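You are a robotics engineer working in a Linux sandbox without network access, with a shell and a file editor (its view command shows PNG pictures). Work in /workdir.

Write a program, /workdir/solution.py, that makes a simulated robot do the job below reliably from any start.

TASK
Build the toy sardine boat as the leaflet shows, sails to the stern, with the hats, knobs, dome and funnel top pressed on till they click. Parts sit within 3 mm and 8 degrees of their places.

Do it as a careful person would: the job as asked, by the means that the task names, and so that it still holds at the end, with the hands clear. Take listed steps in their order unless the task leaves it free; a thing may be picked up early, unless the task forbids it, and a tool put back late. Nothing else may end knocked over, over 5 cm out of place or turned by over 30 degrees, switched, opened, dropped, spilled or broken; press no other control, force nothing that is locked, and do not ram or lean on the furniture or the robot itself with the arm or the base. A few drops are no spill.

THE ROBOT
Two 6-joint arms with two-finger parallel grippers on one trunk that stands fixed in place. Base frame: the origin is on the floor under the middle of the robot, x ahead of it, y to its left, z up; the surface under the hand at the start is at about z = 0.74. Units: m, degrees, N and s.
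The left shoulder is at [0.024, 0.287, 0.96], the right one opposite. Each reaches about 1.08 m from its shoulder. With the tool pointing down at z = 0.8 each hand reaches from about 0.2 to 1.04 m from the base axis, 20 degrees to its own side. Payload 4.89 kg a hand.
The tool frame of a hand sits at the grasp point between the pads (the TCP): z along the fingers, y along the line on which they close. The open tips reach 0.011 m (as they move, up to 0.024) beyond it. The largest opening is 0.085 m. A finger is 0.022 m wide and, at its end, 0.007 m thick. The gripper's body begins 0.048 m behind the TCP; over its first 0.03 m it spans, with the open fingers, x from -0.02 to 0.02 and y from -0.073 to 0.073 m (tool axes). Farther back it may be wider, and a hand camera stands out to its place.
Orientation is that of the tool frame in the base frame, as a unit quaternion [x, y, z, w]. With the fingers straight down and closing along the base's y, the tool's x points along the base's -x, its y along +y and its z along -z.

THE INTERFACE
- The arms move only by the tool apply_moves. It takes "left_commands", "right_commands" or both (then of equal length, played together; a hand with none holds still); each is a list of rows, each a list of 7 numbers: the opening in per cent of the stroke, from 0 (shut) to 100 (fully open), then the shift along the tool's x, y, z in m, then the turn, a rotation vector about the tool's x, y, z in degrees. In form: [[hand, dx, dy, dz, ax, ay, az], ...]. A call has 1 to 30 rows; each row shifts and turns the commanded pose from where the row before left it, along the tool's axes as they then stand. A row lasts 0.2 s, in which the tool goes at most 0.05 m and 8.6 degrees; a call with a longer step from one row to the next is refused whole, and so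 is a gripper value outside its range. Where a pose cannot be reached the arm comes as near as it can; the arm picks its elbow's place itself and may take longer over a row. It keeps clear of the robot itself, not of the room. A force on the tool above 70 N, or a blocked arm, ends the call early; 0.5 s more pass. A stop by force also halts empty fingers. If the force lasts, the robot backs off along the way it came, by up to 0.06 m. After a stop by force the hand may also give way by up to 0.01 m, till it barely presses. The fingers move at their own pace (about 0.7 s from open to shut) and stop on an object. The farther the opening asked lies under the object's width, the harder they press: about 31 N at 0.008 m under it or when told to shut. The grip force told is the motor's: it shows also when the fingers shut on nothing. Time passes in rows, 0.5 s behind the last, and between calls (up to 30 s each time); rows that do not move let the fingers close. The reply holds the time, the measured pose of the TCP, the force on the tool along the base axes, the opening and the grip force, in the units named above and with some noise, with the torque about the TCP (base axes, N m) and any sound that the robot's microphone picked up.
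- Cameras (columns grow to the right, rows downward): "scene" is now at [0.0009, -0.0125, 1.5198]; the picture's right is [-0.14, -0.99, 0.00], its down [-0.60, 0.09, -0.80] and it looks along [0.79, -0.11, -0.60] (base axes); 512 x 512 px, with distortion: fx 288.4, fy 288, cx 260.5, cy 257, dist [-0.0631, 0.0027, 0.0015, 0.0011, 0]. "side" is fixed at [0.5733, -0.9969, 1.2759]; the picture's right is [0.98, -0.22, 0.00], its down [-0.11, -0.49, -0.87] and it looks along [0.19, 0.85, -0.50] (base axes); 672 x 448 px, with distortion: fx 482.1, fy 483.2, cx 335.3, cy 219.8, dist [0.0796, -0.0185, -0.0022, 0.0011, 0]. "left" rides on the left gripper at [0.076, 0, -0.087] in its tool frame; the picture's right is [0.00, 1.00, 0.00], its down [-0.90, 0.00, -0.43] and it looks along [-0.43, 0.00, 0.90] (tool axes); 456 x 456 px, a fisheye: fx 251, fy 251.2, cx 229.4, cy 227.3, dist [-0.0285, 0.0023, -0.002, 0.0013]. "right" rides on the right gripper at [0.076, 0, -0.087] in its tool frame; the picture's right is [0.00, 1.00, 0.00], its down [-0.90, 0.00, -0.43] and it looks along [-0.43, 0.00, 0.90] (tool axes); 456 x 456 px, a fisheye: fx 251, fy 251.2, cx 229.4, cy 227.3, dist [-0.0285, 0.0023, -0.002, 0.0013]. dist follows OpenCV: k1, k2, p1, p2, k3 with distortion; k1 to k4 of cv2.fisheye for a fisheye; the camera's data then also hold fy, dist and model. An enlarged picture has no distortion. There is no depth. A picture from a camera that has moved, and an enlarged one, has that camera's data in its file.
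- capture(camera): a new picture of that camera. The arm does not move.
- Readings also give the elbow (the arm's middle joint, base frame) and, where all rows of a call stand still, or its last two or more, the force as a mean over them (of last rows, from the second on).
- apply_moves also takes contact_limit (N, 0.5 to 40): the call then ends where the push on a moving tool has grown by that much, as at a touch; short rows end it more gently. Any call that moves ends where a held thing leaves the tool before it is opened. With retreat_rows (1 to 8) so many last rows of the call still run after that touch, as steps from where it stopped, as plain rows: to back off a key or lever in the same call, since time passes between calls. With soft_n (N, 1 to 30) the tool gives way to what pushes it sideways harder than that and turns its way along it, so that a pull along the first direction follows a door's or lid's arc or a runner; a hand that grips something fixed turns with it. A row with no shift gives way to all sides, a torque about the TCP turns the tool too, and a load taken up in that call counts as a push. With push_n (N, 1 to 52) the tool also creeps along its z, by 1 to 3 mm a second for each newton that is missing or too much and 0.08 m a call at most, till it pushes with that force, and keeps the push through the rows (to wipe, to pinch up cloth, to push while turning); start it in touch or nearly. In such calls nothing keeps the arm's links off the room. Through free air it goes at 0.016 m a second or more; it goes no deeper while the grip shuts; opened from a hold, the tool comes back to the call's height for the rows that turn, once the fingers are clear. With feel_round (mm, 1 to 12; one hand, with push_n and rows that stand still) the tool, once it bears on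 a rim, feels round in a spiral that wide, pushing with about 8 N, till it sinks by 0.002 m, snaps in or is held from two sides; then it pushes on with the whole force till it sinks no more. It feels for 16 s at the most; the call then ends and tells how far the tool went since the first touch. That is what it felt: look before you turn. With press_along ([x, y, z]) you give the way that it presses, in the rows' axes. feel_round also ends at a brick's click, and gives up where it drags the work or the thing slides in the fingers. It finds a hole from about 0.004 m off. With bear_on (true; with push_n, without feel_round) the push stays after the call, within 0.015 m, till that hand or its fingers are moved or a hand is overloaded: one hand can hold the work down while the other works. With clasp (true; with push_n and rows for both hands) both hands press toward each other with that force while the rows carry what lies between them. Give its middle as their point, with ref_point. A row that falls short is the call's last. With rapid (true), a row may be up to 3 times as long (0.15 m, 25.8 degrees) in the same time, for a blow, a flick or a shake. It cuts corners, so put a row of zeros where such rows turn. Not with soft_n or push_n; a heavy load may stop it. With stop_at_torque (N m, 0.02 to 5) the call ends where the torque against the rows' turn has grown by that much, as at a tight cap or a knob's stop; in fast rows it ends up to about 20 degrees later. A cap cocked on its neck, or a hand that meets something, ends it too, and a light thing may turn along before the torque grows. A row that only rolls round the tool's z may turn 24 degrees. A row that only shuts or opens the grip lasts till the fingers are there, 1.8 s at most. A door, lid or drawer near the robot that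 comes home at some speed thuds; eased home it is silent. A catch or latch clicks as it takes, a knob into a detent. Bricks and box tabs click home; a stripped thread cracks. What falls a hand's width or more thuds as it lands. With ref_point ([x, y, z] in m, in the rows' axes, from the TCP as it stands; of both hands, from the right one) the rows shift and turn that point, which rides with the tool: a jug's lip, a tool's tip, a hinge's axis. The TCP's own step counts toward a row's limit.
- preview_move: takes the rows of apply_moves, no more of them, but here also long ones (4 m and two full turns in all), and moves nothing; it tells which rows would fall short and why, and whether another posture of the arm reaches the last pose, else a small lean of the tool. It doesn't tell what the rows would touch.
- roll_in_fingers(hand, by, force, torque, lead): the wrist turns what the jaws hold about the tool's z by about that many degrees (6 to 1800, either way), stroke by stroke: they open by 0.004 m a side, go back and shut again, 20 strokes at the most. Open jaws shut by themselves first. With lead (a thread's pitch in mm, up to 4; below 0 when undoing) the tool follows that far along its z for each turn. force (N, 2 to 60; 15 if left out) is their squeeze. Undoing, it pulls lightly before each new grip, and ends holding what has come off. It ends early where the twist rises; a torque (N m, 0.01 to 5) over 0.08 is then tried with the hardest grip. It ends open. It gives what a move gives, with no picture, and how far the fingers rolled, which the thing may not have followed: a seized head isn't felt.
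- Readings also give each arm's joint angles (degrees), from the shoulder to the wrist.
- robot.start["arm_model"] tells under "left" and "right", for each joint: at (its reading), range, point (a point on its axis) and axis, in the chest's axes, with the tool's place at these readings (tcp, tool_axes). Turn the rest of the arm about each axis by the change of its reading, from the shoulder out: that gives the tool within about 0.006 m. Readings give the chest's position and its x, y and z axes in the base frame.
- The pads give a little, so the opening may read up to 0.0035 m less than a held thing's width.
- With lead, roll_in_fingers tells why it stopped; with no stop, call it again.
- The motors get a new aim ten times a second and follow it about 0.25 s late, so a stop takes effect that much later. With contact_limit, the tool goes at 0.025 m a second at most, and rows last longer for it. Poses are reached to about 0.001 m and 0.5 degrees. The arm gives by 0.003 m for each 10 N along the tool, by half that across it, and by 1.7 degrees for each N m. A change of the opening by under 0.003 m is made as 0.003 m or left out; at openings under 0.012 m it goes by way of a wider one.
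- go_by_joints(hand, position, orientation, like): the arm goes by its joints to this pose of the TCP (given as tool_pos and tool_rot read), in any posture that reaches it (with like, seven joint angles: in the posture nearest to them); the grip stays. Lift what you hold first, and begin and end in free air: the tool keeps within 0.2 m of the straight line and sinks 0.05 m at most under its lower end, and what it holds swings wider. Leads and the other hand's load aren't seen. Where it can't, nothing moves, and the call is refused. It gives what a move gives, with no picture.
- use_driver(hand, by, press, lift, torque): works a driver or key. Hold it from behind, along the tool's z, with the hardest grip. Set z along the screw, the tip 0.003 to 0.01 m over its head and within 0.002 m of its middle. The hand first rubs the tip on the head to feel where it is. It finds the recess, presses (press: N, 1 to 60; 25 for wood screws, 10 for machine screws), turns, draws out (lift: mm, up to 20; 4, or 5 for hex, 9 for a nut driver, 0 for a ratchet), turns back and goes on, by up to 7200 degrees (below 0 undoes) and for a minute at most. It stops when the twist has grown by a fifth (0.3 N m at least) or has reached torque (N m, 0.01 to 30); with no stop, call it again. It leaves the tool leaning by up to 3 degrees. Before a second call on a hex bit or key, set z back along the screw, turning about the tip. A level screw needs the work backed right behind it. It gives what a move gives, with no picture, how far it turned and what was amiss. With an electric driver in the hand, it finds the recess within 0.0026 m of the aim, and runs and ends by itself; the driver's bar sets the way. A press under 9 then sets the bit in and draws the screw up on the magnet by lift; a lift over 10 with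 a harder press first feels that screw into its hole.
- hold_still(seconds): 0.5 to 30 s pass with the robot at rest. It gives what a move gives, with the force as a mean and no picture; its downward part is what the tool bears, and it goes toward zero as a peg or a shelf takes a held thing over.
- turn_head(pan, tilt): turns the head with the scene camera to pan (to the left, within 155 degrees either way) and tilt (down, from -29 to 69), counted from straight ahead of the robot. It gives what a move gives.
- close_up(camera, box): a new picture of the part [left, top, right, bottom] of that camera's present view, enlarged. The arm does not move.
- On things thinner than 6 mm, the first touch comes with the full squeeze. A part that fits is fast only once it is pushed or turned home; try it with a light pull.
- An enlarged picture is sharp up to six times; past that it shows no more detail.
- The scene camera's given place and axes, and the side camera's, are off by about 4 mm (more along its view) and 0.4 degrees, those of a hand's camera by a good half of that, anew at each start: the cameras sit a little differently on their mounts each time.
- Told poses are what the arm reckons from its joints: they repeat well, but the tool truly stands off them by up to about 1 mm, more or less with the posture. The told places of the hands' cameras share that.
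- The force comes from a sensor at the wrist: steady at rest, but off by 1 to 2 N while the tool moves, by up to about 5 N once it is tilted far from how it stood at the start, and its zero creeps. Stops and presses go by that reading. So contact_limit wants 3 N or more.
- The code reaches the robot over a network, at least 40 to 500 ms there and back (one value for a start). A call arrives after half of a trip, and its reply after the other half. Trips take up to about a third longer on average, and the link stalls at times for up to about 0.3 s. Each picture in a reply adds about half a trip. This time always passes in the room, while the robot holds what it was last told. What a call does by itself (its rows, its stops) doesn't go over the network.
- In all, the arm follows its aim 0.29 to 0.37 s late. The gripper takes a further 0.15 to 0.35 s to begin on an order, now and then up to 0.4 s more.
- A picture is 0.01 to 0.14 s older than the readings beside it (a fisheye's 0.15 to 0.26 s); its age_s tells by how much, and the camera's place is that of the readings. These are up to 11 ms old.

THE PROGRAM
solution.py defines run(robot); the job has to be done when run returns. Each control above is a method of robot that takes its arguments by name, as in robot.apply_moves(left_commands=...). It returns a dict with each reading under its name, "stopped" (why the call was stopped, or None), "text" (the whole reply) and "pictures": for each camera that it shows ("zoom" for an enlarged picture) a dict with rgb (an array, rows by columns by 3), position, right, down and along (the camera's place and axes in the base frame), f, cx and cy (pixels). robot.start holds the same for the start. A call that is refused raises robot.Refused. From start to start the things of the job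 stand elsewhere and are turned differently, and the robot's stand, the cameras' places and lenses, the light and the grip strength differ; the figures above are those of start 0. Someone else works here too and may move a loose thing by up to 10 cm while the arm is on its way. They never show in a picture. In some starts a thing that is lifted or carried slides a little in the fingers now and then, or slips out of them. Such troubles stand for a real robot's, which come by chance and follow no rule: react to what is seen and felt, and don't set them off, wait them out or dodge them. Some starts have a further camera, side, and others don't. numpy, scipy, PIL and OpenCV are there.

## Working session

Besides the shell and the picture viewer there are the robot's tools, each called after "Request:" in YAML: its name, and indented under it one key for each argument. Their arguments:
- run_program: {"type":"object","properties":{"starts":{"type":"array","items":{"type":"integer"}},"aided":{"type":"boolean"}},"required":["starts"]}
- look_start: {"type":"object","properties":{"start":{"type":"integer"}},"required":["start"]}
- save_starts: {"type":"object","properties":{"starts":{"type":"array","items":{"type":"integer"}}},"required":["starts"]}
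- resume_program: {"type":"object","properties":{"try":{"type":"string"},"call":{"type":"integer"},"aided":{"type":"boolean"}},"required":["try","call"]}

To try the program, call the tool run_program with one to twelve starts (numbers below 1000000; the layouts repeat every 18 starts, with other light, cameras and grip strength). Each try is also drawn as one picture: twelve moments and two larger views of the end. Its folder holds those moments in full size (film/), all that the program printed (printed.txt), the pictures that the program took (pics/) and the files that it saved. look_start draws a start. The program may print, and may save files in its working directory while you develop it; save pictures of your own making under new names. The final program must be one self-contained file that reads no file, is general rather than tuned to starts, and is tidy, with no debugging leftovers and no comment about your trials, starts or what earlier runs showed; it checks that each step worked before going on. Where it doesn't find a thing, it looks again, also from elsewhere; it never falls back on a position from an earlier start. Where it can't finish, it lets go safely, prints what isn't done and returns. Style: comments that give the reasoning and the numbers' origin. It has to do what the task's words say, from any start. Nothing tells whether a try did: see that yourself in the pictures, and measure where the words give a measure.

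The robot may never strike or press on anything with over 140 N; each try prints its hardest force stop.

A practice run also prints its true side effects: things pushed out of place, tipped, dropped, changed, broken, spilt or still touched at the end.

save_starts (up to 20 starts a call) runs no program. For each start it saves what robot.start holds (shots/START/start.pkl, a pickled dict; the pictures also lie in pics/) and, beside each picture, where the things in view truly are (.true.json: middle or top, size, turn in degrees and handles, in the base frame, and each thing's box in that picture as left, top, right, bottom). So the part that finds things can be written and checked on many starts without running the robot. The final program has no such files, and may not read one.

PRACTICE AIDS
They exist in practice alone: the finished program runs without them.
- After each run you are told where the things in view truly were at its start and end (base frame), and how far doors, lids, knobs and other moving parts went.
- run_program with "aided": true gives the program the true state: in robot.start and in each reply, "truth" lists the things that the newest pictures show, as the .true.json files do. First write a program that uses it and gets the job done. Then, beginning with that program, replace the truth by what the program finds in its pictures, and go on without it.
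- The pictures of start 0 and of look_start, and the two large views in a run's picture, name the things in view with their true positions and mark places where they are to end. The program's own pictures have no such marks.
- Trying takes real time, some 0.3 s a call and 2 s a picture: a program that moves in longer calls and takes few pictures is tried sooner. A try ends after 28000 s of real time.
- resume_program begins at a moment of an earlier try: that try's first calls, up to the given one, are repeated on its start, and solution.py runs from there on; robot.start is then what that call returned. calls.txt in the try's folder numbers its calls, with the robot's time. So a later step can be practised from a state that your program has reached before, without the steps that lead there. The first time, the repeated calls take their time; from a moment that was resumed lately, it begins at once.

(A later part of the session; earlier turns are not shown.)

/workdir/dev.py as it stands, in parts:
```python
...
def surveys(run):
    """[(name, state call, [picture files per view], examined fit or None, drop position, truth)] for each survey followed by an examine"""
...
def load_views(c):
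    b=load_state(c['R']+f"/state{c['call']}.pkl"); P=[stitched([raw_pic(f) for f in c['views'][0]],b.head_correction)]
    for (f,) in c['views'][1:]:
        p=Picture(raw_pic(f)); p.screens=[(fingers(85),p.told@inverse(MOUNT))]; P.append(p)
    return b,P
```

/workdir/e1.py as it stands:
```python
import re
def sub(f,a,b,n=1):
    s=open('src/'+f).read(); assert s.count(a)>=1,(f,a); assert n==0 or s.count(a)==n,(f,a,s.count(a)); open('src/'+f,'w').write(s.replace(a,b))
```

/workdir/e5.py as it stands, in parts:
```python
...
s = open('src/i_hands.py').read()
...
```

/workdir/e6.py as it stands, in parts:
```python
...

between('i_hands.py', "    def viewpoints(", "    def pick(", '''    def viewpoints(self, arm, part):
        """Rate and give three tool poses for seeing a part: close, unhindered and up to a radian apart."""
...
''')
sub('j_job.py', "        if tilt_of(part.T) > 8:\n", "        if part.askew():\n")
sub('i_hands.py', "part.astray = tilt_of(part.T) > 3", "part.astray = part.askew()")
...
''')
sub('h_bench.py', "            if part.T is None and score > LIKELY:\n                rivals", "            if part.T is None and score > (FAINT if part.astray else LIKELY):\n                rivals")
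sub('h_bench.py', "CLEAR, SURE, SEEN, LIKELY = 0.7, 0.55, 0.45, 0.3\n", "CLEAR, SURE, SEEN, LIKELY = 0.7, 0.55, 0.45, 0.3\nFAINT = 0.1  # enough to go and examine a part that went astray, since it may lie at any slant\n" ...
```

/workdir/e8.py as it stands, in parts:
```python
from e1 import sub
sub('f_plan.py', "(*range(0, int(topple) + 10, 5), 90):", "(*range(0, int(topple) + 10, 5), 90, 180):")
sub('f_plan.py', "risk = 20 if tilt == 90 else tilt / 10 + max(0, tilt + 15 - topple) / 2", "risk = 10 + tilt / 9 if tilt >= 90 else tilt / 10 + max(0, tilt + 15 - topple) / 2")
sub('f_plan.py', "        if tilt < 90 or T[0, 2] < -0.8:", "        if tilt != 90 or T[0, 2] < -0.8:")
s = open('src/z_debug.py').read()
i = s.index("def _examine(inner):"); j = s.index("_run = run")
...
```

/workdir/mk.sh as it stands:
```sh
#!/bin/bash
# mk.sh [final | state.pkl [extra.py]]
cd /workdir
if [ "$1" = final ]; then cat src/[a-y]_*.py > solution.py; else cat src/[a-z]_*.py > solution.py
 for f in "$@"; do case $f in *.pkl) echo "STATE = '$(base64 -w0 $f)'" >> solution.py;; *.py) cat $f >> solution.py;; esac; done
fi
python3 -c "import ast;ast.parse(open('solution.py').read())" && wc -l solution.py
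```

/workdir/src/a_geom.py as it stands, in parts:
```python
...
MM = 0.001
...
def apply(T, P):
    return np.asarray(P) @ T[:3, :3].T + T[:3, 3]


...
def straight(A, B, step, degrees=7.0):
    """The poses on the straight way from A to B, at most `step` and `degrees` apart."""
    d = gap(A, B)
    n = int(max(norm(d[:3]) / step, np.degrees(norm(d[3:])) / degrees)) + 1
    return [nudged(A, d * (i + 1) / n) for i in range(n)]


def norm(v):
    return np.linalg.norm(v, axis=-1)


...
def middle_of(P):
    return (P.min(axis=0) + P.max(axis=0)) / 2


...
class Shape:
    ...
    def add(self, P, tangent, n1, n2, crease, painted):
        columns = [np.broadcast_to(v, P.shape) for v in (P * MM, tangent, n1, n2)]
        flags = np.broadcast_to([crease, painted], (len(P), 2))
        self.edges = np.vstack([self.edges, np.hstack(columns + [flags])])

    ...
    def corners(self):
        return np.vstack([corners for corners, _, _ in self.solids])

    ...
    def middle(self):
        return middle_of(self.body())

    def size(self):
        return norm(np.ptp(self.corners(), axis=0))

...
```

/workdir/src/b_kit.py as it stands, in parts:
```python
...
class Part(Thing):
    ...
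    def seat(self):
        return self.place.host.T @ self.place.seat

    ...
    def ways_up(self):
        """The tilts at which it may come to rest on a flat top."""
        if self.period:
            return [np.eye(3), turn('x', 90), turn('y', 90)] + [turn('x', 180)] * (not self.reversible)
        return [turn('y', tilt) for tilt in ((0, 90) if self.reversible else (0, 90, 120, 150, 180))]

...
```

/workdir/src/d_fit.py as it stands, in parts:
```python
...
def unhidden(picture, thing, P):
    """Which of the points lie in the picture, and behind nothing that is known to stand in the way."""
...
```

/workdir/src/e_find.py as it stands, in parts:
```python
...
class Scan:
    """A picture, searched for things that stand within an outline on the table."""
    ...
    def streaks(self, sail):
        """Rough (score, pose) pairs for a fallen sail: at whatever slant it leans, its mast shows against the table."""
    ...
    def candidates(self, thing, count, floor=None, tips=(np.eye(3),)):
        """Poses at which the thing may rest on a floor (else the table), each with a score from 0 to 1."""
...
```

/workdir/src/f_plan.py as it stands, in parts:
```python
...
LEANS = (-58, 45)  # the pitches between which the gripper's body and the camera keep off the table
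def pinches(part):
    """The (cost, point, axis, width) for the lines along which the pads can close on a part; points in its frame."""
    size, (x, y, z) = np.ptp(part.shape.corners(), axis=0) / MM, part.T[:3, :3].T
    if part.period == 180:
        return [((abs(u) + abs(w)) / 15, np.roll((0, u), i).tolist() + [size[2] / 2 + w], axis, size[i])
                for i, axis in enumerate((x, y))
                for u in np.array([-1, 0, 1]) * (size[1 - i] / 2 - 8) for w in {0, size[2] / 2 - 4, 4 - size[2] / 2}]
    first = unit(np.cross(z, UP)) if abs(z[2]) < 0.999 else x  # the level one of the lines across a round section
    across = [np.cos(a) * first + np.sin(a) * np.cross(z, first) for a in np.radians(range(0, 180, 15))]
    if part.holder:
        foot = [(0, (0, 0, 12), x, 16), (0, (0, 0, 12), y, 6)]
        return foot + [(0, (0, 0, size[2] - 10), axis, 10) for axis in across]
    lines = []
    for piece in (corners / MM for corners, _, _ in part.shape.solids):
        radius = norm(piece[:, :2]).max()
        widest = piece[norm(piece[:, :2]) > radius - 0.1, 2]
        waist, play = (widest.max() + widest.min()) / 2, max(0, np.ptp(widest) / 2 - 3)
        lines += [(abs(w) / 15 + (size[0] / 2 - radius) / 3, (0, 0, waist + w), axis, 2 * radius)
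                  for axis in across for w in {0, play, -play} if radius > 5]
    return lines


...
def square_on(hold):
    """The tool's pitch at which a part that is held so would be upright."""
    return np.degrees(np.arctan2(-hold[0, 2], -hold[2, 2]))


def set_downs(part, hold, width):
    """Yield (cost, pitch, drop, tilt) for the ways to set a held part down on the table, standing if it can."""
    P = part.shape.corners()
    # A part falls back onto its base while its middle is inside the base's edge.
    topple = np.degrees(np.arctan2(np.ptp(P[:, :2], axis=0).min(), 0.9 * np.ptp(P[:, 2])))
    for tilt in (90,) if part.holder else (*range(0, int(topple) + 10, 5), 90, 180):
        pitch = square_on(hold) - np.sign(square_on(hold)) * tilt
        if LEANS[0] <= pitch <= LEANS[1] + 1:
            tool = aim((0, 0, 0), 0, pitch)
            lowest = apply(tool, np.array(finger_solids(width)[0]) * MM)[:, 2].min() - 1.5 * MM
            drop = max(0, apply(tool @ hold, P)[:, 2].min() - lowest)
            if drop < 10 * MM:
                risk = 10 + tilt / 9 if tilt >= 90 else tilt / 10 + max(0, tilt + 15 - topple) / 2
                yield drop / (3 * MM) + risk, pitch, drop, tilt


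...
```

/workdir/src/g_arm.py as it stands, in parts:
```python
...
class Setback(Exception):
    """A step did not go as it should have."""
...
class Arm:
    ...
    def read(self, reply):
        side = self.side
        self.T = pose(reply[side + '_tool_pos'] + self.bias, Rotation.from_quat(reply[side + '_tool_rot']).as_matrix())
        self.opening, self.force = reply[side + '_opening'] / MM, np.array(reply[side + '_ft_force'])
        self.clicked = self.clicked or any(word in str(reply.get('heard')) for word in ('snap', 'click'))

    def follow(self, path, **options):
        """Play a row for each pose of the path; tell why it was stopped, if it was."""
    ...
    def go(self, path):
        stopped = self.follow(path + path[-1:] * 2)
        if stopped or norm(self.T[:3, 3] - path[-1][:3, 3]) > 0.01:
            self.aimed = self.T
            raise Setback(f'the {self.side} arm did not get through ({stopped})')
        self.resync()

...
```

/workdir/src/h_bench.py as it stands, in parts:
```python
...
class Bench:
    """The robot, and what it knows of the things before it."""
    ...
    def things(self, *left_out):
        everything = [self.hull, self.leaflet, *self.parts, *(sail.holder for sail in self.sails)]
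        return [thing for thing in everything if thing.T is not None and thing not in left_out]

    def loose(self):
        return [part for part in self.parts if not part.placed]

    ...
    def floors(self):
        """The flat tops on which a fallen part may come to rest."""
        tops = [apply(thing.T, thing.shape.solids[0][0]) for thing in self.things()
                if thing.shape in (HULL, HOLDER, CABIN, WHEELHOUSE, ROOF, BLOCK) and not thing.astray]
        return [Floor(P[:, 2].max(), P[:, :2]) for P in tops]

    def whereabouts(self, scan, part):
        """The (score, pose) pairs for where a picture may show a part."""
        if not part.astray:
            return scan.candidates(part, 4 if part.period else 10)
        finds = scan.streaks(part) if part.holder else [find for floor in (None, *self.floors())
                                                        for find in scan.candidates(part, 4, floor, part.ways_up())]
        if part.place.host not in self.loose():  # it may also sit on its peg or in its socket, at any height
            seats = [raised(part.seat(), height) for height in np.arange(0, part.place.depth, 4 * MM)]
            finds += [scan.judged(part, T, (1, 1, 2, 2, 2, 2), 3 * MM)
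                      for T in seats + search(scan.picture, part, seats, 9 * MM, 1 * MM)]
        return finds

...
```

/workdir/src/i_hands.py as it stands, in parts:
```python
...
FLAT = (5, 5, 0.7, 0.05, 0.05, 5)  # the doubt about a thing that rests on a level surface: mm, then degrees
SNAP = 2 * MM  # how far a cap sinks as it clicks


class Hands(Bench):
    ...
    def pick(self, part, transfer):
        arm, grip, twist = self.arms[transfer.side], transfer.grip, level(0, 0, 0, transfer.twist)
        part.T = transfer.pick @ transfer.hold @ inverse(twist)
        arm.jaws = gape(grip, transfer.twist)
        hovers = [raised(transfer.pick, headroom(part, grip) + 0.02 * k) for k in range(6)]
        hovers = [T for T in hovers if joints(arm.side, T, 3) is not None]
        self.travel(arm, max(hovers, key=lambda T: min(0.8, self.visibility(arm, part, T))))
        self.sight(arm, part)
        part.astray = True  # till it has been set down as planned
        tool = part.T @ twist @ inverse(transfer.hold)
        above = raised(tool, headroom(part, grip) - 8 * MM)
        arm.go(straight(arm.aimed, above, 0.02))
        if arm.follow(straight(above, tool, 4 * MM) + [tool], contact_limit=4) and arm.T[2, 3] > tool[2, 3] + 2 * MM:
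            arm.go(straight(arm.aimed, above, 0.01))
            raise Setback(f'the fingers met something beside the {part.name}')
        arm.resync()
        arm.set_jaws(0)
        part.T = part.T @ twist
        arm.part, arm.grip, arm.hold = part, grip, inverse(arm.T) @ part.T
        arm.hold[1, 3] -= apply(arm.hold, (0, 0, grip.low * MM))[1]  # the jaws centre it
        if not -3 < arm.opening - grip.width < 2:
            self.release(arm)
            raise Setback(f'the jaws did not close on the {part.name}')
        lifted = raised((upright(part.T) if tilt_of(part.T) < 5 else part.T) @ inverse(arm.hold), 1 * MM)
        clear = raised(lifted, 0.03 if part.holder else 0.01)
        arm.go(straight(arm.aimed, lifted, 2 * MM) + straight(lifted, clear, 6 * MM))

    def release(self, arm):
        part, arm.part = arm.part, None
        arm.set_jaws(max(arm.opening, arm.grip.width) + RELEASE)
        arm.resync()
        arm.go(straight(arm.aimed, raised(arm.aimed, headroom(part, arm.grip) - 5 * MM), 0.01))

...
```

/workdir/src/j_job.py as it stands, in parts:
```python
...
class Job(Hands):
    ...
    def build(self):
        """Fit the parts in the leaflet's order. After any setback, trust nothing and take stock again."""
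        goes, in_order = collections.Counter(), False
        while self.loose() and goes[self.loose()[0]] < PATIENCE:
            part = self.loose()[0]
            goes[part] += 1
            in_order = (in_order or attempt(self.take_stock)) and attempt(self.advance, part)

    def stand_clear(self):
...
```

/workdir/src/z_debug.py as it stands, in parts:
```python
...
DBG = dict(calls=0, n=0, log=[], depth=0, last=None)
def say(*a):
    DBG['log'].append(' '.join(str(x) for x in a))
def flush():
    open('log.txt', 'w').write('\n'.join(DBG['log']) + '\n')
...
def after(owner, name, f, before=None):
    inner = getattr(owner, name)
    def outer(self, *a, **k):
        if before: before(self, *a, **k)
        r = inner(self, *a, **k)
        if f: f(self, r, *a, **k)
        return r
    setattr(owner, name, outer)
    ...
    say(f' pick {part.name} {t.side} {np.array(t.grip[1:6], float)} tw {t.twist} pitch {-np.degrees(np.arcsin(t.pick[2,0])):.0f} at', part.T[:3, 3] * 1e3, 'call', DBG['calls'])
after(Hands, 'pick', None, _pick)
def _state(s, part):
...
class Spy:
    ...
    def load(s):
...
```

View /workdir/v/a.png

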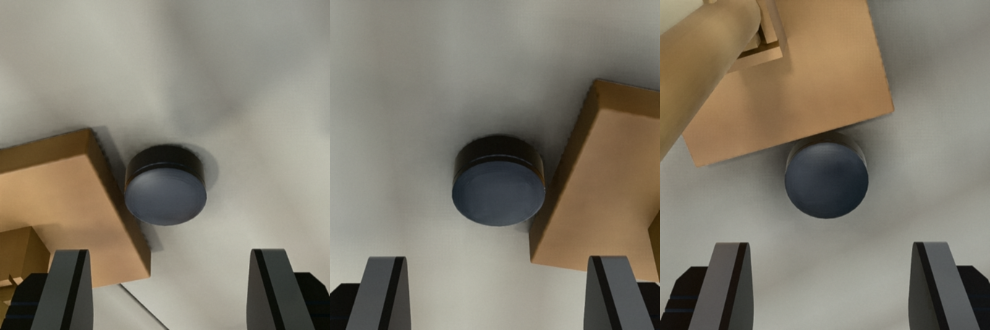

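```bash
cd /workdir; cat > x5.py <<'E'
# give up early; pick the state by the clock
SKIP = set()
Bench.loose = lambda s: [p for p in s.parts if not p.placed and p.name not in SKIP]
TN = {'cabin': 'boat cabin', 'wheelhouse': 'boat wheelhouse', 'roof': 'wheelhouse roof', 'funnel': 'boat funnel', 'red lamp': 'red boat lamp', 'green lamp': 'green boat lamp', 'lifebuoy': 'boat lifebuoy', 'skipper': 'toy skipper', 'deckhand': 'toy deckhand', 'aft sardine block': 'sardine block', 'fore sardine block': 'sardine block'}
GOES = 6
def _build(s):
    goes, in_order, nogrip = collections.Counter(), False, collections.Counter()
    while s.loose():
        part = s.loose()[0]
        goes[part] += 1
        if goes[part] > GOES or sum(f'no grip takes the {part.name}' in l for l in DBG['log']) > 1:
            say('GIVEUP', part.name); print('GIVEUP', part.name)
            part.astray = False
            SKIP.update(p.name for p in s.loose() if p is part or p.place.host is part or (part in s.parts[:4] and p.place.host is s.hull and -0.08 < p.place.seat[0, 3] < -0.04))
            continue
        in_order = (in_order or attempt(s.take_stock))
        t = DBG.get('truth', {}).get(TN.get(part.name, part.name))
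        if part.astray and t: say('   truth', t['centre'], 'yaw', t['yaw'], 'tilt', t['tilt'])
        in_order = in_order and attempt(s.advance, part)
Job.build = _build
def attempt(step, *a):
    try: step(*a)
    except Setback as e: return False
    except Exception as e: say('ERROR', traceback.format_exc()); print('ERROR', repr(e)); flush(); return False
    return True
STATES = {}
_run5 = run
def run(robot):
    global STATE, ASTRAY
    if STATES:
        STATE, ASTRAY, skip = STATES[min(STATES, key=lambda c: abs(c - robot.start['clock']))]; SKIP.update(skip)
    _run5(robot)
E
cat > mkres.py <<'E'
# mkres.py run:call:astray1,astray2[:skip,...] ... -> xs.py
import sys,base64,glob
out=''
for a in sys.argv[1:]:
    run,call,astray,*skip=a.split(':'); R=glob.glob(f'runs/{run}*')[0]
    clock=float(open(R+'/calls.txt').read().split('\n')[int(call)-1].split()[1])
    out+=f"STATES[{clock}] = ({base64.b64encode(open(R+f'/state{call}.pkl','rb').read()).decode()!r}, {astray.split(',')}, {skip[0].split(',') if skip else []})\n"; print(a,clock)
open('xs.py','w').write(out)
E
python3 - <<'E'
import pickle
for r,c in (('222',744),('219',733),('223',810),('221',0)):
    if c: S=pickle.load(open(f'/workdir/runs/024_start{r}/state{c}.pkl','rb')); print(r,S['holders'],[k for k in S['T'] if k not in S['placed']])
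E
head -3 runs/024_start222/calls.txt; grep -n "^== \|GIVEUP" runs/024_start223/log.txt | tail -32 | tr '\n' ';' | cut -c1-1300
```

```text
222 ["mizzen sail's holder", "main sail's holder"] ['hull', 'leaflet', 'mizzen sail', 'main sail', 'blue knob', 'gold knob', "mizzen sail's holder", "main sail's holder"]
219 ["main sail's holder"] ['hull', 'leaflet', 'main sail', 'gold knob', "main sail's holder"]
223 ["main sail's holder"] ['hull', 'leaflet', 'main sail', 'gold knob', "main sail's holder"]
1 0.1 s capture
2 0.4 s capture
3 2.1 s hold_still
251:== fore sardine block call 403 t=1507;259:== fore sardine block call 416 t=1533;274:== lifebuoy call 434 t=1581;286:== lifebuoy call 452 t=1627;289:== green lamp call 460 t=1664;299:== red lamp call 475 t=1699;309:== skipper call 489 t=1729;322:== skipper call 509 t=1785;329:== skipper call 526 t=1859;336:== skipper call 543 t=1932;343:== skipper call 559 t=2004;350:== skipper call 575 t=2077;357:== skipper call 591 t=2157;360:GIVEUP skipper;364:== deckhand call 607 t=2219;374:== red hat call 622 t=2258;386:== mizzen sail call 637 t=2297;402:== mizzen sail call 664 t=2863;411:== mizzen sail call 683 t=3472;423:== mizzen sail call 711 t=4260;432:== mizzen sail call 729 t=4925;441:== mizzen sail call 748 t=5421;453:== mizzen sail call 776 t=6028;456:GIVEUP mizzen sail;460:== main sail call 790 t=6123;474:== main sail call 810 t=6286;494:== main sail call 831 t=6419;505:== main sail call 853 t=6847;525:== main sail call 872 t=6973;545:== main sail call 892 t=7081;565:== main sail call 911 t=7191;584:GIVEUP main sail;
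```

```bash
cd /workdir; python3 - <<'E'
import pickle,glob
for r,c,c0 in (('219',733,504),('223',810,637)):
    f=f'/workdir/runs/024_start{r}/state{c}.pkl'; S=pickle.load(open(f,'rb')); S0=pickle.load(open(f'/workdir/runs/024_start{r}/state{c0}.pkl','rb'))
    S['holders']=S0['holders']; S['T']["mizzen sail's holder"]=S0['T']["mizzen sail's holder"]; S['T']['blue knob']=S0['T']['blue knob']
    if r=='223':
        S['T']['mizzen sail']=pickle.load(open('/workdir/runs/024_start223/f137.pkl','rb'))['T']; S['placed'].append('mizzen sail')
    pickle.dump(S,open(f,'wb'))
E
python3 mkres.py "024_start219:733:mizzen sail,main sail" "024_start222:744:red hat,mizzen sail" "024_start223:810:skipper,main sail:blue knob"; ./mk.sh x5.py xs.py
```

```text
024_start219:733:mizzen sail,main sail 3275.1
024_start222:744:red hat,mizzen sail 2353.3
024_start223:810:skipper,main sail:blue knob 2909.7
2364 solution.py
```

Request:
resume_program:
  try: "024_start222"
  call: 744
  aided: true

```text
start 222: the program ran to its end; ended at 2928 s after 380 calls; force stops 1, the hardest at 84 N; side effects: none; picture: runs/025_start222/film.png
truly, at the start (base frame, m): boat hull middle [0.893, 0.074, 0.805], turned -91.0 degrees; boat cabin middle [0.711, 0.509, 0.752], turned -117.0 degrees; boat wheelhouse middle [1.052, 0.423, 0.751], turned -125.0 degrees; wheelhouse roof middle [0.707, 0.119, 0.744], turned 24.0 degrees; boat funnel middle [0.798, 0.53, 0.753], turned 31.0 degrees; red boat lamp middle [0.686, 0.244, 0.749], turned -136.0 degrees; green boat lamp middle [0.768, -0.066, 0.749], turned -114.0 degrees; boat lifebuoy middle [0.737, -0.015, 0.744], turned -110.0 degrees; sardine block middle [0.837, -0.257, 0.749], turned 91.0 degrees; sardine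 block middle [0.801, -0.192, 0.749], turned 79.0 degrees; toy skipper middle [0.717, -0.279, 0.764], turned 11.0 degrees; toy deckhand middle [0.801, 0.006, 0.764], turned 1.0 degrees; main sail middle [0.938, -0.354, 0.844], turned -157.0 degrees; mizzen sail middle [0.852, 0.354, 0.82], turned 167.0 degrees; funnel top middle [0.751, 0.217, 0.746], turned -112.0 degrees; radar dome middle [0.773, 0.429, 0.751], turned 34.0 degrees
truly, at the end (base frame, m): boat hull middle [0.748, 0.114, 0.805], turned -11.0 degrees; boat cabin middle [0.688, 0.126, 0.794], turned -11.0 degrees; boat wheelhouse middle [0.689, 0.126, 0.817], turned -12.0 degrees; wheelhouse roof middle [0.689, 0.126, 0.832], turned -10.0 degrees; boat funnel middle [0.67, 0.129, 0.849], turned 78.0 degrees; red boat lamp middle [0.849, 0.133, 0.791], turned -69.0 degrees; green boat lamp middle [0.834, 0.059, 0.791], turned -52.0 degrees; boat lifebuoy middle [0.894, 0.086, 0.786], turned 18.0 degrees; sardine block middle [0.795, 0.105, 0.791], turned -12.0 degrees; sardine block middle [0.758, 0.112, 0.791], turned -11.0 degrees; toy skipper middle [0.61, 0.108, 0.806], turned 90.0 degrees; toy deckhand middle [0.622, 0.172, 0.806], turned 119.0 degrees; main sail middle [0.938, -0.354, 0.844], turned -157.0 degrees; mizzen sail middle [0.892, 0.388, 0.749], turned 161.0 degrees; funnel top middle [0.67, 0.129, 0.868], turned -116.0 degrees; radar dome middle [0.707, 0.122, 0.847], turned 55.0 degrees
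GIVEUP red hat
GIVEUP mizzen sail
GIVEUP main sail
The boat is built.
```

Request:
resume_program:
  try: "024_start219"
  call: 733
  aided: true

```text
start 219: the program ran to its end; ended at 4014 s after 250 calls; force stops 0; side effects: none; picture: runs/026_start219/film.png
truly, at the start (base frame, m): boat hull middle [0.888, 0.025, 0.805], turned -89.0 degrees; boat cabin middle [0.707, 0.128, 0.752], turned 107.0 degrees; boat wheelhouse middle [1.009, 0.388, 0.751], turned 171.0 degrees; wheelhouse roof middle [0.873, 0.449, 0.744], turned -142.0 degrees; boat funnel middle [0.757, 0.265, 0.753], turned 158.0 degrees; red boat lamp middle [0.675, -0.049, 0.749], turned -149.0 degrees; green boat lamp middle [0.741, -0.301, 0.749], turned -166.0 degrees; boat lifebuoy middle [0.724, -0.093, 0.744], turned -25.0 degrees; sardine block middle [0.988, -0.272, 0.749], turned -11.0 degrees; sardine block middle [0.686, -0.311, 0.749], turned 100.0 degrees; toy skipper middle [0.658, -0.189, 0.764], turned 71.0 degrees; toy deckhand middle [0.745, -0.369, 0.764], turned -28.0 degrees; main sail middle [0.875, -0.321, 0.844], turned 173.0 degrees; mizzen sail middle [0.823, 0.336, 0.82], turned 170.0 degrees; funnel top middle [0.91, 0.288, 0.746], turned -135.0 degrees; radar dome middle [0.74, 0.036, 0.751], turned -176.0 degrees
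truly, at the end (base frame, m): boat hull middle [0.887, 0.019, 0.805], turned -89.0 degrees; boat cabin middle [0.886, 0.078, 0.794], turned 91.0 degrees; boat wheelhouse middle [0.886, 0.079, 0.817], turned 91.0 degrees; wheelhouse roof middle [0.887, 0.079, 0.832], turned 91.0 degrees; boat funnel middle [0.886, 0.097, 0.849], turned 142.0 degrees; red boat lamp middle [0.928, -0.077, 0.791], turned -160.0 degrees; green boat lamp middle [0.852, -0.078, 0.791], turned -115.0 degrees; boat lifebuoy middle [0.891, -0.131, 0.786], turned 5.0 degrees; sardine block middle [0.889, -0.029, 0.791], turned -89.0 degrees; sardine block middle [0.888, 0.008, 0.791], turned -89.0 degrees; toy skipper middle [0.851, 0.152, 0.806], turned 37.0 degrees; toy deckhand middle [0.917, 0.153, 0.806], turned -56.0 degrees; main sail middle [0.89, -0.031, 0.874], turned -89.0 degrees; mizzen sail middle [0.883, 0.221, 0.85], turned -89.0 degrees; funnel top middle [0.886, 0.098, 0.868], turned -69.0 degrees; radar dome middle [0.887, 0.06, 0.847], turned -73.0 degrees
The boat is built.
```

Request:
resume_program:
  try: "024_start223"
  call: 810
  aided: true

```text
start 223: the program ran to its end; ended at 3651 s after 253 calls; force stops 0; side effects: none; picture: runs/027_start223/film.png
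truly, at the start (base frame, m): boat hull middle [0.947, 0.143, 0.805], turned 93.0 degrees; boat cabin middle [0.746, 0.524, 0.752], turned 15.0 degrees; boat wheelhouse middle [0.719, 0.385, 0.751], turned 159.0 degrees; wheelhouse roof middle [0.858, 0.529, 0.744], turned -153.0 degrees; boat funnel middle [0.794, 0.038, 0.753], turned -8.0 degrees; red boat lamp middle [0.802, 0.213, 0.749], turned -21.0 degrees; green boat lamp middle [0.716, 0.237, 0.749], turned 41.0 degrees; boat lifebuoy middle [0.717, 0.142, 0.744], turned -93.0 degrees; sardine block middle [0.84, -0.131, 0.749], turned 39.0 degrees; sardine block middle [0.905, -0.335, 0.749], turned -27.0 degrees; toy skipper middle [0.778, -0.406, 0.764], turned -157.0 degrees; toy deckhand middle [0.84, 0.121, 0.764], turned 35.0 degrees; main sail middle [1.012, -0.182, 0.844], turned 145.0 degrees; mizzen sail middle [0.878, 0.403, 0.82], turned 168.0 degrees; funnel top middle [0.747, 0.62, 0.746], turned -88.0 degrees; radar dome middle [0.705, 0.307, 0.751], turned 86.0 degrees
truly, at the end (base frame, m): boat hull middle [0.947, 0.142, 0.805], turned 93.0 degrees; boat cabin middle [0.95, 0.082, 0.794], turned 93.0 degrees; boat wheelhouse middle [0.949, 0.082, 0.817], turned 93.0 degrees; wheelhouse roof middle [0.95, 0.083, 0.832], turned -87.0 degrees; boat funnel middle [0.951, 0.063, 0.849], turned -27.0 degrees; red boat lamp middle [0.904, 0.236, 0.791], turned -14.0 degrees; green boat lamp middle [0.98, 0.24, 0.791], turned 38.0 degrees; boat lifebuoy middle [0.939, 0.292, 0.786], turned -124.0 degrees; sardine block middle [0.944, 0.191, 0.791], turned -87.0 degrees; sardine block middle [0.947, 0.154, 0.791], turned -87.0 degrees; toy skipper middle [0.987, 0.01, 0.806], turned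 -177.0 degrees; toy deckhand middle [0.921, 0.007, 0.806], turned 48.0 degrees; main sail middle [0.946, 0.192, 0.874], turned 93.0 degrees; mizzen sail middle [1.116, -0.064, 0.766], turned -167.0 degrees; funnel top middle [0.951, 0.063, 0.868], turned -118.0 degrees; radar dome middle [0.949, 0.101, 0.847], turned 32.0 degrees
The boat is built.
```

```bash
cd /workdir; ls runs | tail -3; grep -v "^survey" runs/025_start222/log.txt | cut -c1-230 | head -60
```

```text
025_start222
026_start219
027_start223
   locate boat s=0.80 d= [-0. -0.  0. -0.  0.  0.] f001
found f002 red hat:0.30 mizzen sail:0.25 main sail:0.45
found f003 red hat:0.35 mizzen sail:0.25 main sail:0.45
found f004 red hat:0.35 mizzen sail:0.25 main sail:0.45
found f005 red hat:0.35 mizzen sail:0.25 main sail:0.45
found f006 red hat:0.35 mizzen sail:0.25 main sail:0.45
found f007 red hat:0.35 mizzen sail:0.25 main sail:0.45
== cabin call 25 t=57
 pick cabin left [ 0. 54. 20.  0.  0.] tw 0 pitch -7 at [893.9 134.4 782. ] call 25
   locate cabin s=1.00 d= [-0.2 -0.3 -1.6  0.  -0.  -0. ] f008
     l n=6 [4]  z=817.0 short [0.3 0.6 0.3] F [ 1.5 -0.9 -0.4] open 65.2
     l n=2   z=817.2 short [0.3 0.5 0.5] F [ 1.5 -0.7 -0.5] open 55.2
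 put on table call 31
SETBACK the left arm did not get through (None) call 32
 put on table call 33
     STOP stopped in row 4 (left hand): the force on the tool passed its limit at 84 N (the readings are from after the stop); the commanded pose is now the measured one call 34 open 0.0557 0.0851 [0.6943, 0.058, 0.8103] [0.4198, 
     l n=5  stop z=810.1 short [ 5.3 -1.9 23.3] F [-0.1  0.5 -0.9] open 55.7
SETBACK the left arm did not get through (stopped in row 4 (left hand): the force on the tool passed its limit at 84 N (the readings are from after the stop); the commanded pose is now the measured one) call 34
     l n=12 [4] stop z=810.2 short [ 0.4 -0.2 41.5] F [ 1.8 -1.6 -5.5] open 55.7
   locate boat s=0.11 d= [-0.1  1.3  0.  -0.  -0.   0.3] f009
   refine boat s=0.18 d= [  49.  -106.7    0.    -0.    -0.    38.8] f010
   refine boat s=0.15 d= [-11.7  80.7   0.   -0.   -0.  -25.9] f011
   refine boat s=0.14 d= [-87.8  76.1   0.    0.   -0.  -25.7] f012
   locate boat s=0.11 d= [-9.4 10.2 -0.   0.  -0.  -1.8] f013
   refine boat s=0.14 d= [-16.4  75.6   0.   -0.   -0.  -25.5] f014
   refine boat s=0.19 d= [  76.6 -119.8   -0.     0.     0.    41.8] f015
   refine boat s=0.15 d= [ -89.5 -118.8    0.    -0.     0.    36.8] f016
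   locate boat s=0.11 d= [ 4.9  9.9  0.  -0.   0.  -0.1] f017
   refine boat s=0.17 d= [ 53.5  97.7   0.    0.    0.  -43.5] f018
   refine boat s=0.17 d= [ 49.3  91.2  -0.   -0.   -0.  -42.6] f019
   refine boat s=0.15 d= [ 23.8  92.    0.    0.   -0.  -42. ] f020
SETBACK the hull is not to be seen call 56
   locate boat s=0.11 d= [ 1.7  1.3  0.   0.   0.  -0.5] f021
   refine boat s=0.14 d= [-11.3  80.4   0.    0.    0.  -26. ] f022
   refine boat s=0.16 d= [ -36.  -109.1   -0.    -0.     0.    38.4] f023
   refine boat s=0.19 d= [-94.4 -58.9   0.    0.   -0.   34.1] f024
   locate boat s=0.11 d= [ 0.5 -0.2  0.   0.  -0.  -0.6] f025
   refine boat s=0.14 d= [-16.2  75.5   0.   -0.   -0.  -25.5] f026
   refine boat s=0.13 d= [ -90.2 -118.5    0.    -0.     0.    37.1] f027
   refine boat s=0.20 d= [  77.6 -120.1    0.    -0.    -0.    42. ] f028
   locate boat s=0.12 d= [ 3.  10.1  0.  -0.   0.   0.1] f029
   refine boat s=0.17 d= [ 53.   97.8   0.   -0.    0.  -43.4] f030
   refine boat s=0.13 d= [ 52.6  95.7   0.    0.   -0.  -41.3] f031
   refine boat s=0.16 d= [ 23.6  91.3  -0.    0.   -0.  -42.1] f032
SETBACK the hull is not to be seen call 75
   locate boat s=0.11 d= [-9.8  5.5 -0.  -0.   0.  -2.1] f033
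   refine boat s=0.18 d= [-95.5 -59.   -0.   -0.   -0.   33.7] f034
   refine boat s=0.17 d= [  48.5 -106.4    0.    -0.    -0.    38.7] f035
   refine boat s=0.19 d= [  26.9 -107.6   -0.    -0.     0.    37.3] f036
   locate boat s=0.12 d= [ 5.8  9.3  0.   0.  -0.  -2. ] f037
   refine boat s=0.14 d= [ -89.7 -118.5    0.    -0.    -0.    37. ] f038
   refine boat s=0.14 d= [-15.4  75.5   0.   -0.   -0.  -25.8] f039
   refine boat s=0.20 d= [  77.  -120.    -0.     0.    -0.    41.8] f040
   locate boat s=0.12 d= [ 3.   9.8  0.  -0.   0.  -0. ] f041
   refine boat s=0.17 d= [ 53.5  97.7   0.    0.    0.  -43.5] f042
   refine boat s=0.15 d= [ 46.4  94.2  -0.    0.    0.  -42.1] f043
   refine boat s=0.14 d= [ 32.2  95.8   0.    0.   -0.  -42.5] f044
SETBACK the hull is not to be seen call 94
   locate boat s=0.12 d= [ 0.4  1.1 -0.   0.   0.   0.2] f045
   refine boat s=0.15 d= [-87.   76.    0.    0.    0.  -25.7] f046
```

View /workdir/runs/025_start222/film.png

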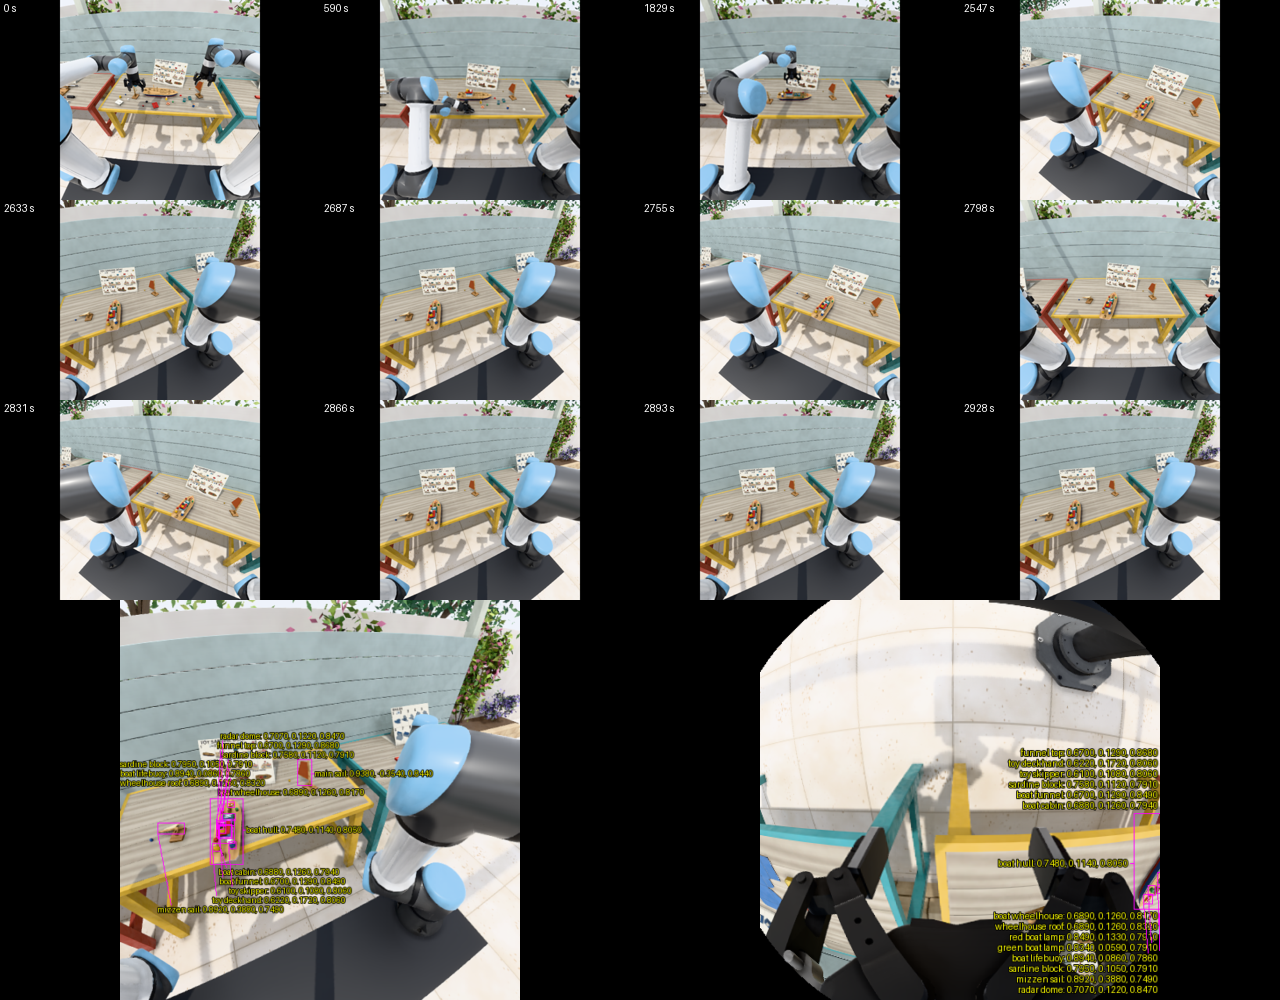

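```bash
cd /workdir; for r in 026_start219 027_start223; do echo $r; grep "^==\|SETBACK\|examine\| pick\|put on\|ERROR\|STOP\|^end" runs/$r/log.txt | cut -c1-165; done
```

```text
026_start219
== cabin call 25 t=60
 pick cabin right [ 0. 54. 20.  0.  0.] tw 0 pitch -45 at [888.2  84.9 782. ] call 25
SETBACK the cabin is not where it was seen call 28
== mizzen sail call 50 t=130
   examine mizzen sail guess [906.  260.8 755. ] is [882.  261.  783.7] axis [ -0.  87. -50.] tilt 120 s= [86. 76. 87.] f016
 pick mizzen sail left [  0.  10. 127.   0.   0.] tw 0 pitch -22 at [882.1 194.4 821.2] call 57
 put on table call 63
== mizzen sail call 76 t=273
   examine mizzen sail guess [671.5 100.  795. ] is [652.3 134.9 746.5] axis [-95. -32.  -1.] tilt 91 s= [90. 94. 96.] f051
 pick mizzen sail left [  0.  10. 127.   0.   0.] tw 0 pitch -58 at [725.2 159.7 746.4] call 82
 put on hull call 89
== main sail call 102 t=415
SETBACK the main sail is not to be seen call 102
== main sail call 124 t=464
   examine main sail guess [1000.   -17.2  755. ] is [973.6 -24.7 778.6] axis [ 76.  58. -30.] tilt 108 s= [94. 83. 84.] f085
 pick main sail right [ 0. 16. 12.  0.  0.] tw 0 pitch -28 at [896.  -83.4 809.6] call 132
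 put on table call 139
== main sail call 147 t=608
   examine main sail guess [ 667.3 -111.6  746. ] is [ 667.7 -113.1  746.7] axis [-86.  50.  -1.] tilt 91 s= [91. 94. 97.] f098
 pick main sail right [  0.  10. 177.   0.   0.] tw 0 pitch -58 at [ 755.9 -164.3  747.1] call 154
 put on main sail's holder call 163
== main sail call 171 t=764
 pick main sail right [ 45.   10.  173.5   0.    0. ] tw 0 pitch 25 at [ 823.8 -313.7  750.8] call 171
 put on hull call 179
== blue knob call 189 t=806
 pick blue knob left [ 0.  15.   1.5  0.   0. ] tw 0 pitch 0 at [825.6 249.9 740. ] call 189
 put on mizzen sail call 196
== gold knob call 218 t=883
 pick gold knob right [ 0.  15.   1.5  0.   0. ] tw 0 pitch 15 at [ 910.1 -278.5  740. ] call 218
 put on main sail call 225
end 250 971
027_start223
== cabin call 24 t=59
 pick cabin left [ 0. 54. 20.  0.  0.] tw 0 pitch -52 at [949.5  81.  782. ] call 24
SETBACK the cabin is not where it was seen call 26
== skipper call 48 t=125
   examine skipper guess [1043.1   35.5  752.8] is [1013.8   30.7  757. ] axis [-45.  42.  79.] tilt 38 s= [ 0.  0. 31.] f016
SETBACK the skipper is not where it was seen call 56
== skipper call 79 t=213
   examine skipper guess [1043.2   35.5  752.7] is [1012.8   21.6  766.7] axis [-61.  68.  41.] tilt 66 s= [ 3.  3. 23.] f024
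SETBACK the skipper is not where it was seen call 86
== skipper call 109 t=300
   examine skipper guess [979.9  26.7 801.5] is [984.   29.6 799.3] axis [-11. -89.  44.] tilt 64 s= [90. 71. 77.] f032
 pick skipper right [ 0.  18.4 38.   0.   0. ] tw 0 pitch -51 at [985.6  42.5 791.9] call 117
 put on table call 124
== skipper call 131 t=366
 pick skipper right [ 0. 22. 14.  0.  0.] tw 0 pitch 35 at [680. -20. 740.] call 131
 put on hull call 137
== white hat call 145 t=398
 pick white hat right [ 0.  17.6  2.5  0.   0. ] tw 0 pitch 35 at [ 724.  -124.7  740. ] call 145
 put on skipper call 151
== main sail call 160 t=438
   examine main sail guess [1004.  -346.9  755. ] is [1051.4 -379.8  746.1] axis [ 84. -54.  -1.] tilt 90 s= [86. 75. 96.] f042
 pick main sail right [ 0. 16. 12.  0.  0.] tw 0 pitch -7 at [ 965.4 -324.8  746.5] call 166
 put on table call 173
== main sail call 182 t=567
   examine main sail guess [671.5 -71.5 746. ] is [672.  -72.1 745.7] axis [-100.   -0.   -2.] tilt 91 s= [80. 96. 96.] f066
 pick main sail left [  0.  10. 177.   0.   0.] tw 0 pitch -58 at [774.  -71.8 747.8] call 188
 put on mizzen sail's holder call 196
== main sail call 204 t=704
 pick main sail left [180.  10. 155.   0.   0.] tw 0 pitch 35 at [853.3 406.  750.5] call 204
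 put on hull call 212
== gold knob call 223 t=744
 pick gold knob left [ 0.  15.   1.5  0.   0. ] tw 0 pitch 15 at [696.7  55.7 740. ] call 223
 put on main sail call 229
end 253 822
```

```bash
cd /workdir; cat > e9.py <<'E'
from e1 import sub
sub('j_job.py','''            part = self.loose()[0]
            goes[part] += 1
            in_order = (in_order or attempt(self.take_stock)) and attempt(self.advance, part)
''','''            goes[self.loose()[0]] += 1
            in_order = (in_order or attempt(self.take_stock)) and attempt(self.advance, self.loose()[0])
''')
sub('i_hands.py','''        arm.go(straight(arm.aimed, above, 0.02))
        if arm.follow(''','''        arm.go(straight(arm.aimed, above, 0.02))
        zero = arm.force
        if arm.follow(''')
sub('i_hands.py','''        arm.go(straight(arm.aimed, lifted, 2 * MM) + straight(lifted, clear, 6 * MM))
''','''        gripped = arm.aimed
        arm.go(straight(gripped, lifted, 2 * MM) + straight(lifted, clear, 6 * MM))
        if zero[2] - arm.force[2] > HEAVY:
            arm.follow(straight(arm.aimed, gripped, 2 * MM) + [gripped])
            self.release(arm)
            raise Setback(f'the {part.name} is caught on something')
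''')
sub('i_hands.py','''SNAP = 2 * MM  # how far a cap sinks as it clicks
''','''SNAP = 2 * MM  # how far a cap sinks as it clicks
HEAVY = 3.0  # N; no part weighs over 1 N, so a hand that bears this much has lifted the boat along with it
''')
sub('f_plan.py','''    lines = []
    for piece''','''    lines = [(2, (0, 0, size[2] / 2), z, size[2])]  # end to end, which serves only to fetch it nearer
    for piece''')
sub('f_plan.py','''    for tilt in (90,) if part.holder else (*range(0, int(topple) + 10, 5), 90, 180):
        pitch = square_on(hold) - np.sign(square_on(hold)) * tilt
        if LEANS[0] <= pitch <= LEANS[1] + 1:
''','''    tilts = (90,) if part.holder else (*range(0, int(topple) + 10, 5), 90, 180)
    ways = [(square_on(hold) - np.sign(square_on(hold)) * tilt, tilt) for tilt in tilts]
    for pitch, tilt in [(0, 90)] if abs(hold[1, 2]) > 0.9 else ways:  # held by its ends, it can only be laid down
        if LEANS[0] <= pitch <= LEANS[1] + 1:
''')
sub('h_bench.py','''        finds = scan.streaks(part) if part.holder else [find for floor in (None, *self.floors())
                                                        for find in scan.candidates(part, 4, floor, part.ways_up())]
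''','''        # Paint that shows in front of the boat is not that of a part behind it.
        finds = scan.streaks(part) if part.holder else [
            (score * np.sqrt(unhidden(scan.picture, part, apply(T, part.shape.edges[::20, :3])).mean()), T)
            for floor in (None, *self.floors()) for score, T in scan.candidates(part, 4, floor, part.ways_up())]
''')
sub('z_debug.py','''after(Hands, 'pick', None, _pick)''','''after(Hands, 'pick', lambda s, r, part, t: say(f'   load {(DBG["zero"] - s.arms[t.side].force[2]):.2f}'), _pick)
after(Arm, 'follow', None, lambda s, path, **k: DBG.update(zero=s.force[2]) if k else None)''')
E
python3 e9.py
python3 - <<'E'
s=open('/workdir/x5.py').read()
s=s.replace("""        in_order = (in_order or attempt(s.take_stock))
""","""        in_order = (in_order or attempt(s.take_stock))
        part = s.loose()[0]
""")
open('/workdir/x5.py','w').write(s)
x=open('/workdir/x4.py').read()
open('/workdir/x4.py','w').write(x[:x.index('TN = {')])
E
cat > t17.py <<'E'
from dev import *
# survey regression: guess error with and without the visibility weight
import inspect
new=Bench.whereabouts
def old(self,scan,part):
    global unhidden
    finds=[f for floor in (None,*self.floors()) for f in scan.candidates(part,4,floor,part.ways_up())]
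    vis=[np.sqrt(unhidden(scan.picture,part,apply(T,part.shape.edges[::20,:3])).mean()) for _,T in finds]
    return finds,vis
for r in sys.argv[1:]:
    seen=set()
    for c in surveys(r):
        if 'sail' in c['name'] or c['at'] is None or (c['name'],len(c['views'])>1) in seen: continue
        seen.add((c['name'],len(c['views'])>1))
        b,P=load_views(c); p=b.by[c['name']]; p.astray=True; p.T=None; A=[];t=time.time()
        for pic in P[:3]:
            pic.screens=pic.screens+[(t_,t_.T) for t_ in b.things()]
            f,v=old(b,Scan(pic,b.top),p); A+=[(s,w,norm(apply(T,middle_of(p.shape.corners()))-c['at'])*1e3) for (s,T),w in zip(f,v)]
        if not A: print(r,c['name'],'none'); continue
        a=max(A,key=lambda x:x[0]); n=max(A,key=lambda x:x[0]*x[1])
        print(r[-3:],c['name'],len(P),f'old {a[0]:.2f}/{a[2]:.0f} new {n[0]*n[1]:.2f}/{n[2]:.0f}',flush=True)
E
(timeout 560 python3 t17.py 024_start218 024_start220 024_start222 > o1.txt 2>&1 & timeout 560 python3 t17.py 024_start223 024_start221 024_start219 > o2.txt 2>&1; wait); cat o1.txt o2.txt | tr '\n' ';'
```

```text
218 wheelhouse 1 old 0.94/1 new 0.79/1;218 funnel 1 old 1.00/0 new 0.93/0;218 radar dome 1 old 1.00/4 new 0.97/4;218 green lamp 1 old 1.00/3 new 1.00/3;218 skipper 1 old 0.93/1 new 0.93/1;218 white hat 1 old 0.66/137 new 0.44/137;218 red hat 2 old 0.46/1 new 0.35/169;220 wheelhouse 4 old 0.88/1 new 0.88/1;220 roof 6 old 0.74/1 new 0.65/1;220 funnel top 1 old 0.87/1 new 0.81/1;220 aft sardine block 1 old 1.00/0 new 0.91/226;220 green lamp 1 old 1.00/4 new 1.00/4;220 red lamp 1 old 1.00/4 new 1.00/4;222 cabin 6 old 0.93/11 new 0.93/11;222 roof 1 old 0.86/1 new 0.86/1;222 funnel top 1 old 0.86/3 new 0.71/3;222 aft sardine block 6 old 0.97/5 new 0.97/5;222 fore sardine block 1 old 0.94/97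 new 0.89/270;222 fore sardine block 6 old 0.94/1 new 0.90/187;222 lifebuoy 1 old 0.92/0 new 0.86/0;222 green lamp 1 old 1.00/0 new 0.98/3;222 deckhand 1 old 0.87/1 new 0.87/1;222 red hat 2 old 0.33/95 new 0.33/95;223 cabin 1 old 0.99/1 new 0.95/1;223 roof 1 old 0.94/1 new 0.94/1;223 funnel 1 old 0.80/3 new 0.80/3;223 funnel top 1 old 0.94/1 new 0.94/1;223 lifebuoy 1 old 0.86/1 new 0.78/1;223 skipper 1 old 0.94/76 new 0.56/11;221 funnel 1 old 1.00/1 new 0.93/1;221 radar dome 1 old 0.82/1 new 0.82/1;221 funnel top 1 old 0.26/163 new 0.26/163;221 aft sardine block 1 old 0.91/274 new 0.91/274;221 fore sardine block 1 old 0.99/1 new 0.99/1;221 green lamp 1 old 0.97/3 new 0.97/3;221 red hat 1 old 0.73/8 new 0.73/8;219 wheelhouse 1 old 0.96/2 new 0.91/2;219 radar dome 1 old 1.00/1 new 1.00/1;219 fore sardine block 1 old 1.00/1 new 1.00/1;219 red lamp 1 old 1.00/2 new 1.00/2;219 skipper 1 old 0.85/2 new 0.85/2;219 red hat 1 old 0.66/9 new 0.66/9;
```

```bash
cd /workdir; cat > e9.py <<'E'
from e1 import sub
sub('h_bench.py','''        # Paint that shows in front of the boat is not that of a part behind it.
        finds = scan.streaks(part) if part.holder else [
            (score * np.sqrt(unhidden(scan.picture, part, apply(T, part.shape.edges[::20, :3])).mean()), T)
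            for floor in (None, *self.floors()) for score, T in scan.candidates(part, 4, floor, part.ways_up())]
''','''        # Paint that shows on the boat is seldom that of a part behind it.
        finds = scan.streaks(part) if part.holder else [
            (score if unhidden(scan.picture, part, apply(T, [part.shape.middle()])).all() else score / 2, T)
            for floor in (None, *self.floors()) for score, T in scan.candidates(part, 4, floor, part.ways_up())]
''')
E
python3 e9.py; sed -i 's/vis=\[.*/vis=[1 if unhidden(scan.picture,part,apply(T,[part.shape.middle()])).all() else 0.5 for _,T in finds]/; s/if .sail. in c\[.name.\] or/if c["name"] not in ("skipper","red hat","white hat","funnel top","roof","cabin","green lamp") or/' t17.py
(timeout 560 python3 t17.py 024_start218 024_start220 024_start222 > o1.txt 2>&1 & timeout 560 python3 t17.py 024_start223 024_start221 024_start219 > o2.txt 2>&1; wait); cat o1.txt o2.txt | tr '\n' ';'; cat stats5.py; ./mk.sh x4.py x5.py
```

```text
218 green lamp 1 old 1.00/3 new 1.00/3;218 skipper 1 old 0.93/1 new 0.93/1;218 white hat 1 old 0.66/137 new 0.35/144;218 red hat 2 old 0.46/1 new 0.35/169;220 roof 6 old 0.74/1 new 0.74/1;220 funnel top 1 old 0.87/1 new 0.87/1;220 green lamp 1 old 1.00/4 new 1.00/4;222 cabin 6 old 0.93/11 new 0.93/11;222 roof 1 old 0.86/1 new 0.86/1;222 funnel top 1 old 0.86/3 new 0.86/3;222 green lamp 1 old 1.00/0 new 0.81/4;222 red hat 2 old 0.33/95 new 0.33/95;223 cabin 1 old 0.99/1 new 0.99/1;223 roof 1 old 0.94/1 new 0.94/1;223 funnel top 1 old 0.94/1 new 0.94/1;223 skipper 1 old 0.94/76 new 0.58/11;221 funnel top 1 old 0.26/163 new 0.26/163;221 green lamp 1 old 0.97/3 new 0.97/3;221 red hat 1 old 0.73/8 new 0.73/8;219 skipper 1 old 0.85/2 new 0.85/2;219 red hat 1 old 0.66/9 new 0.66/9;import sys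,glob,re
for d in sorted(glob.glob(f'/workdir/runs/{sys.argv[1]}*')):
    ev={}; cur=None
    for l in open(d+'/log.txt'):
        if l.startswith('== '): cur=l[3:l.index(' call')]
        e=None
        if l.startswith('DROP'): e='DROP'
        elif 'examine' in l: e='ex'+re.search(r'tilt (\d+)',l)[1]+'/'+str(int(sorted(map(float,re.search(r's= \[([^]]*)\]',l)[1].split()))[-2]))
        elif l.startswith('SETBACK') and 'test drop' not in l: e='!'+l[8:l.index(' call')].replace('the '+cur,'').strip()[:22] if cur else l
        elif l.startswith('GIVEUP'): e='GIVEUP'
        elif l.startswith('ERROR'): e='ERROR'
        elif l.startswith(' put on table'): e='>tab'
        if e: ev.setdefault(cur,[]).append(e)
    print(d[-3:],open(d+'/log.txt').readlines()[-1].strip())
    for k,v in ev.items():
        if v!=['>tab']: print('   ',k,':',', '.join(v))
2395 solution.py
```

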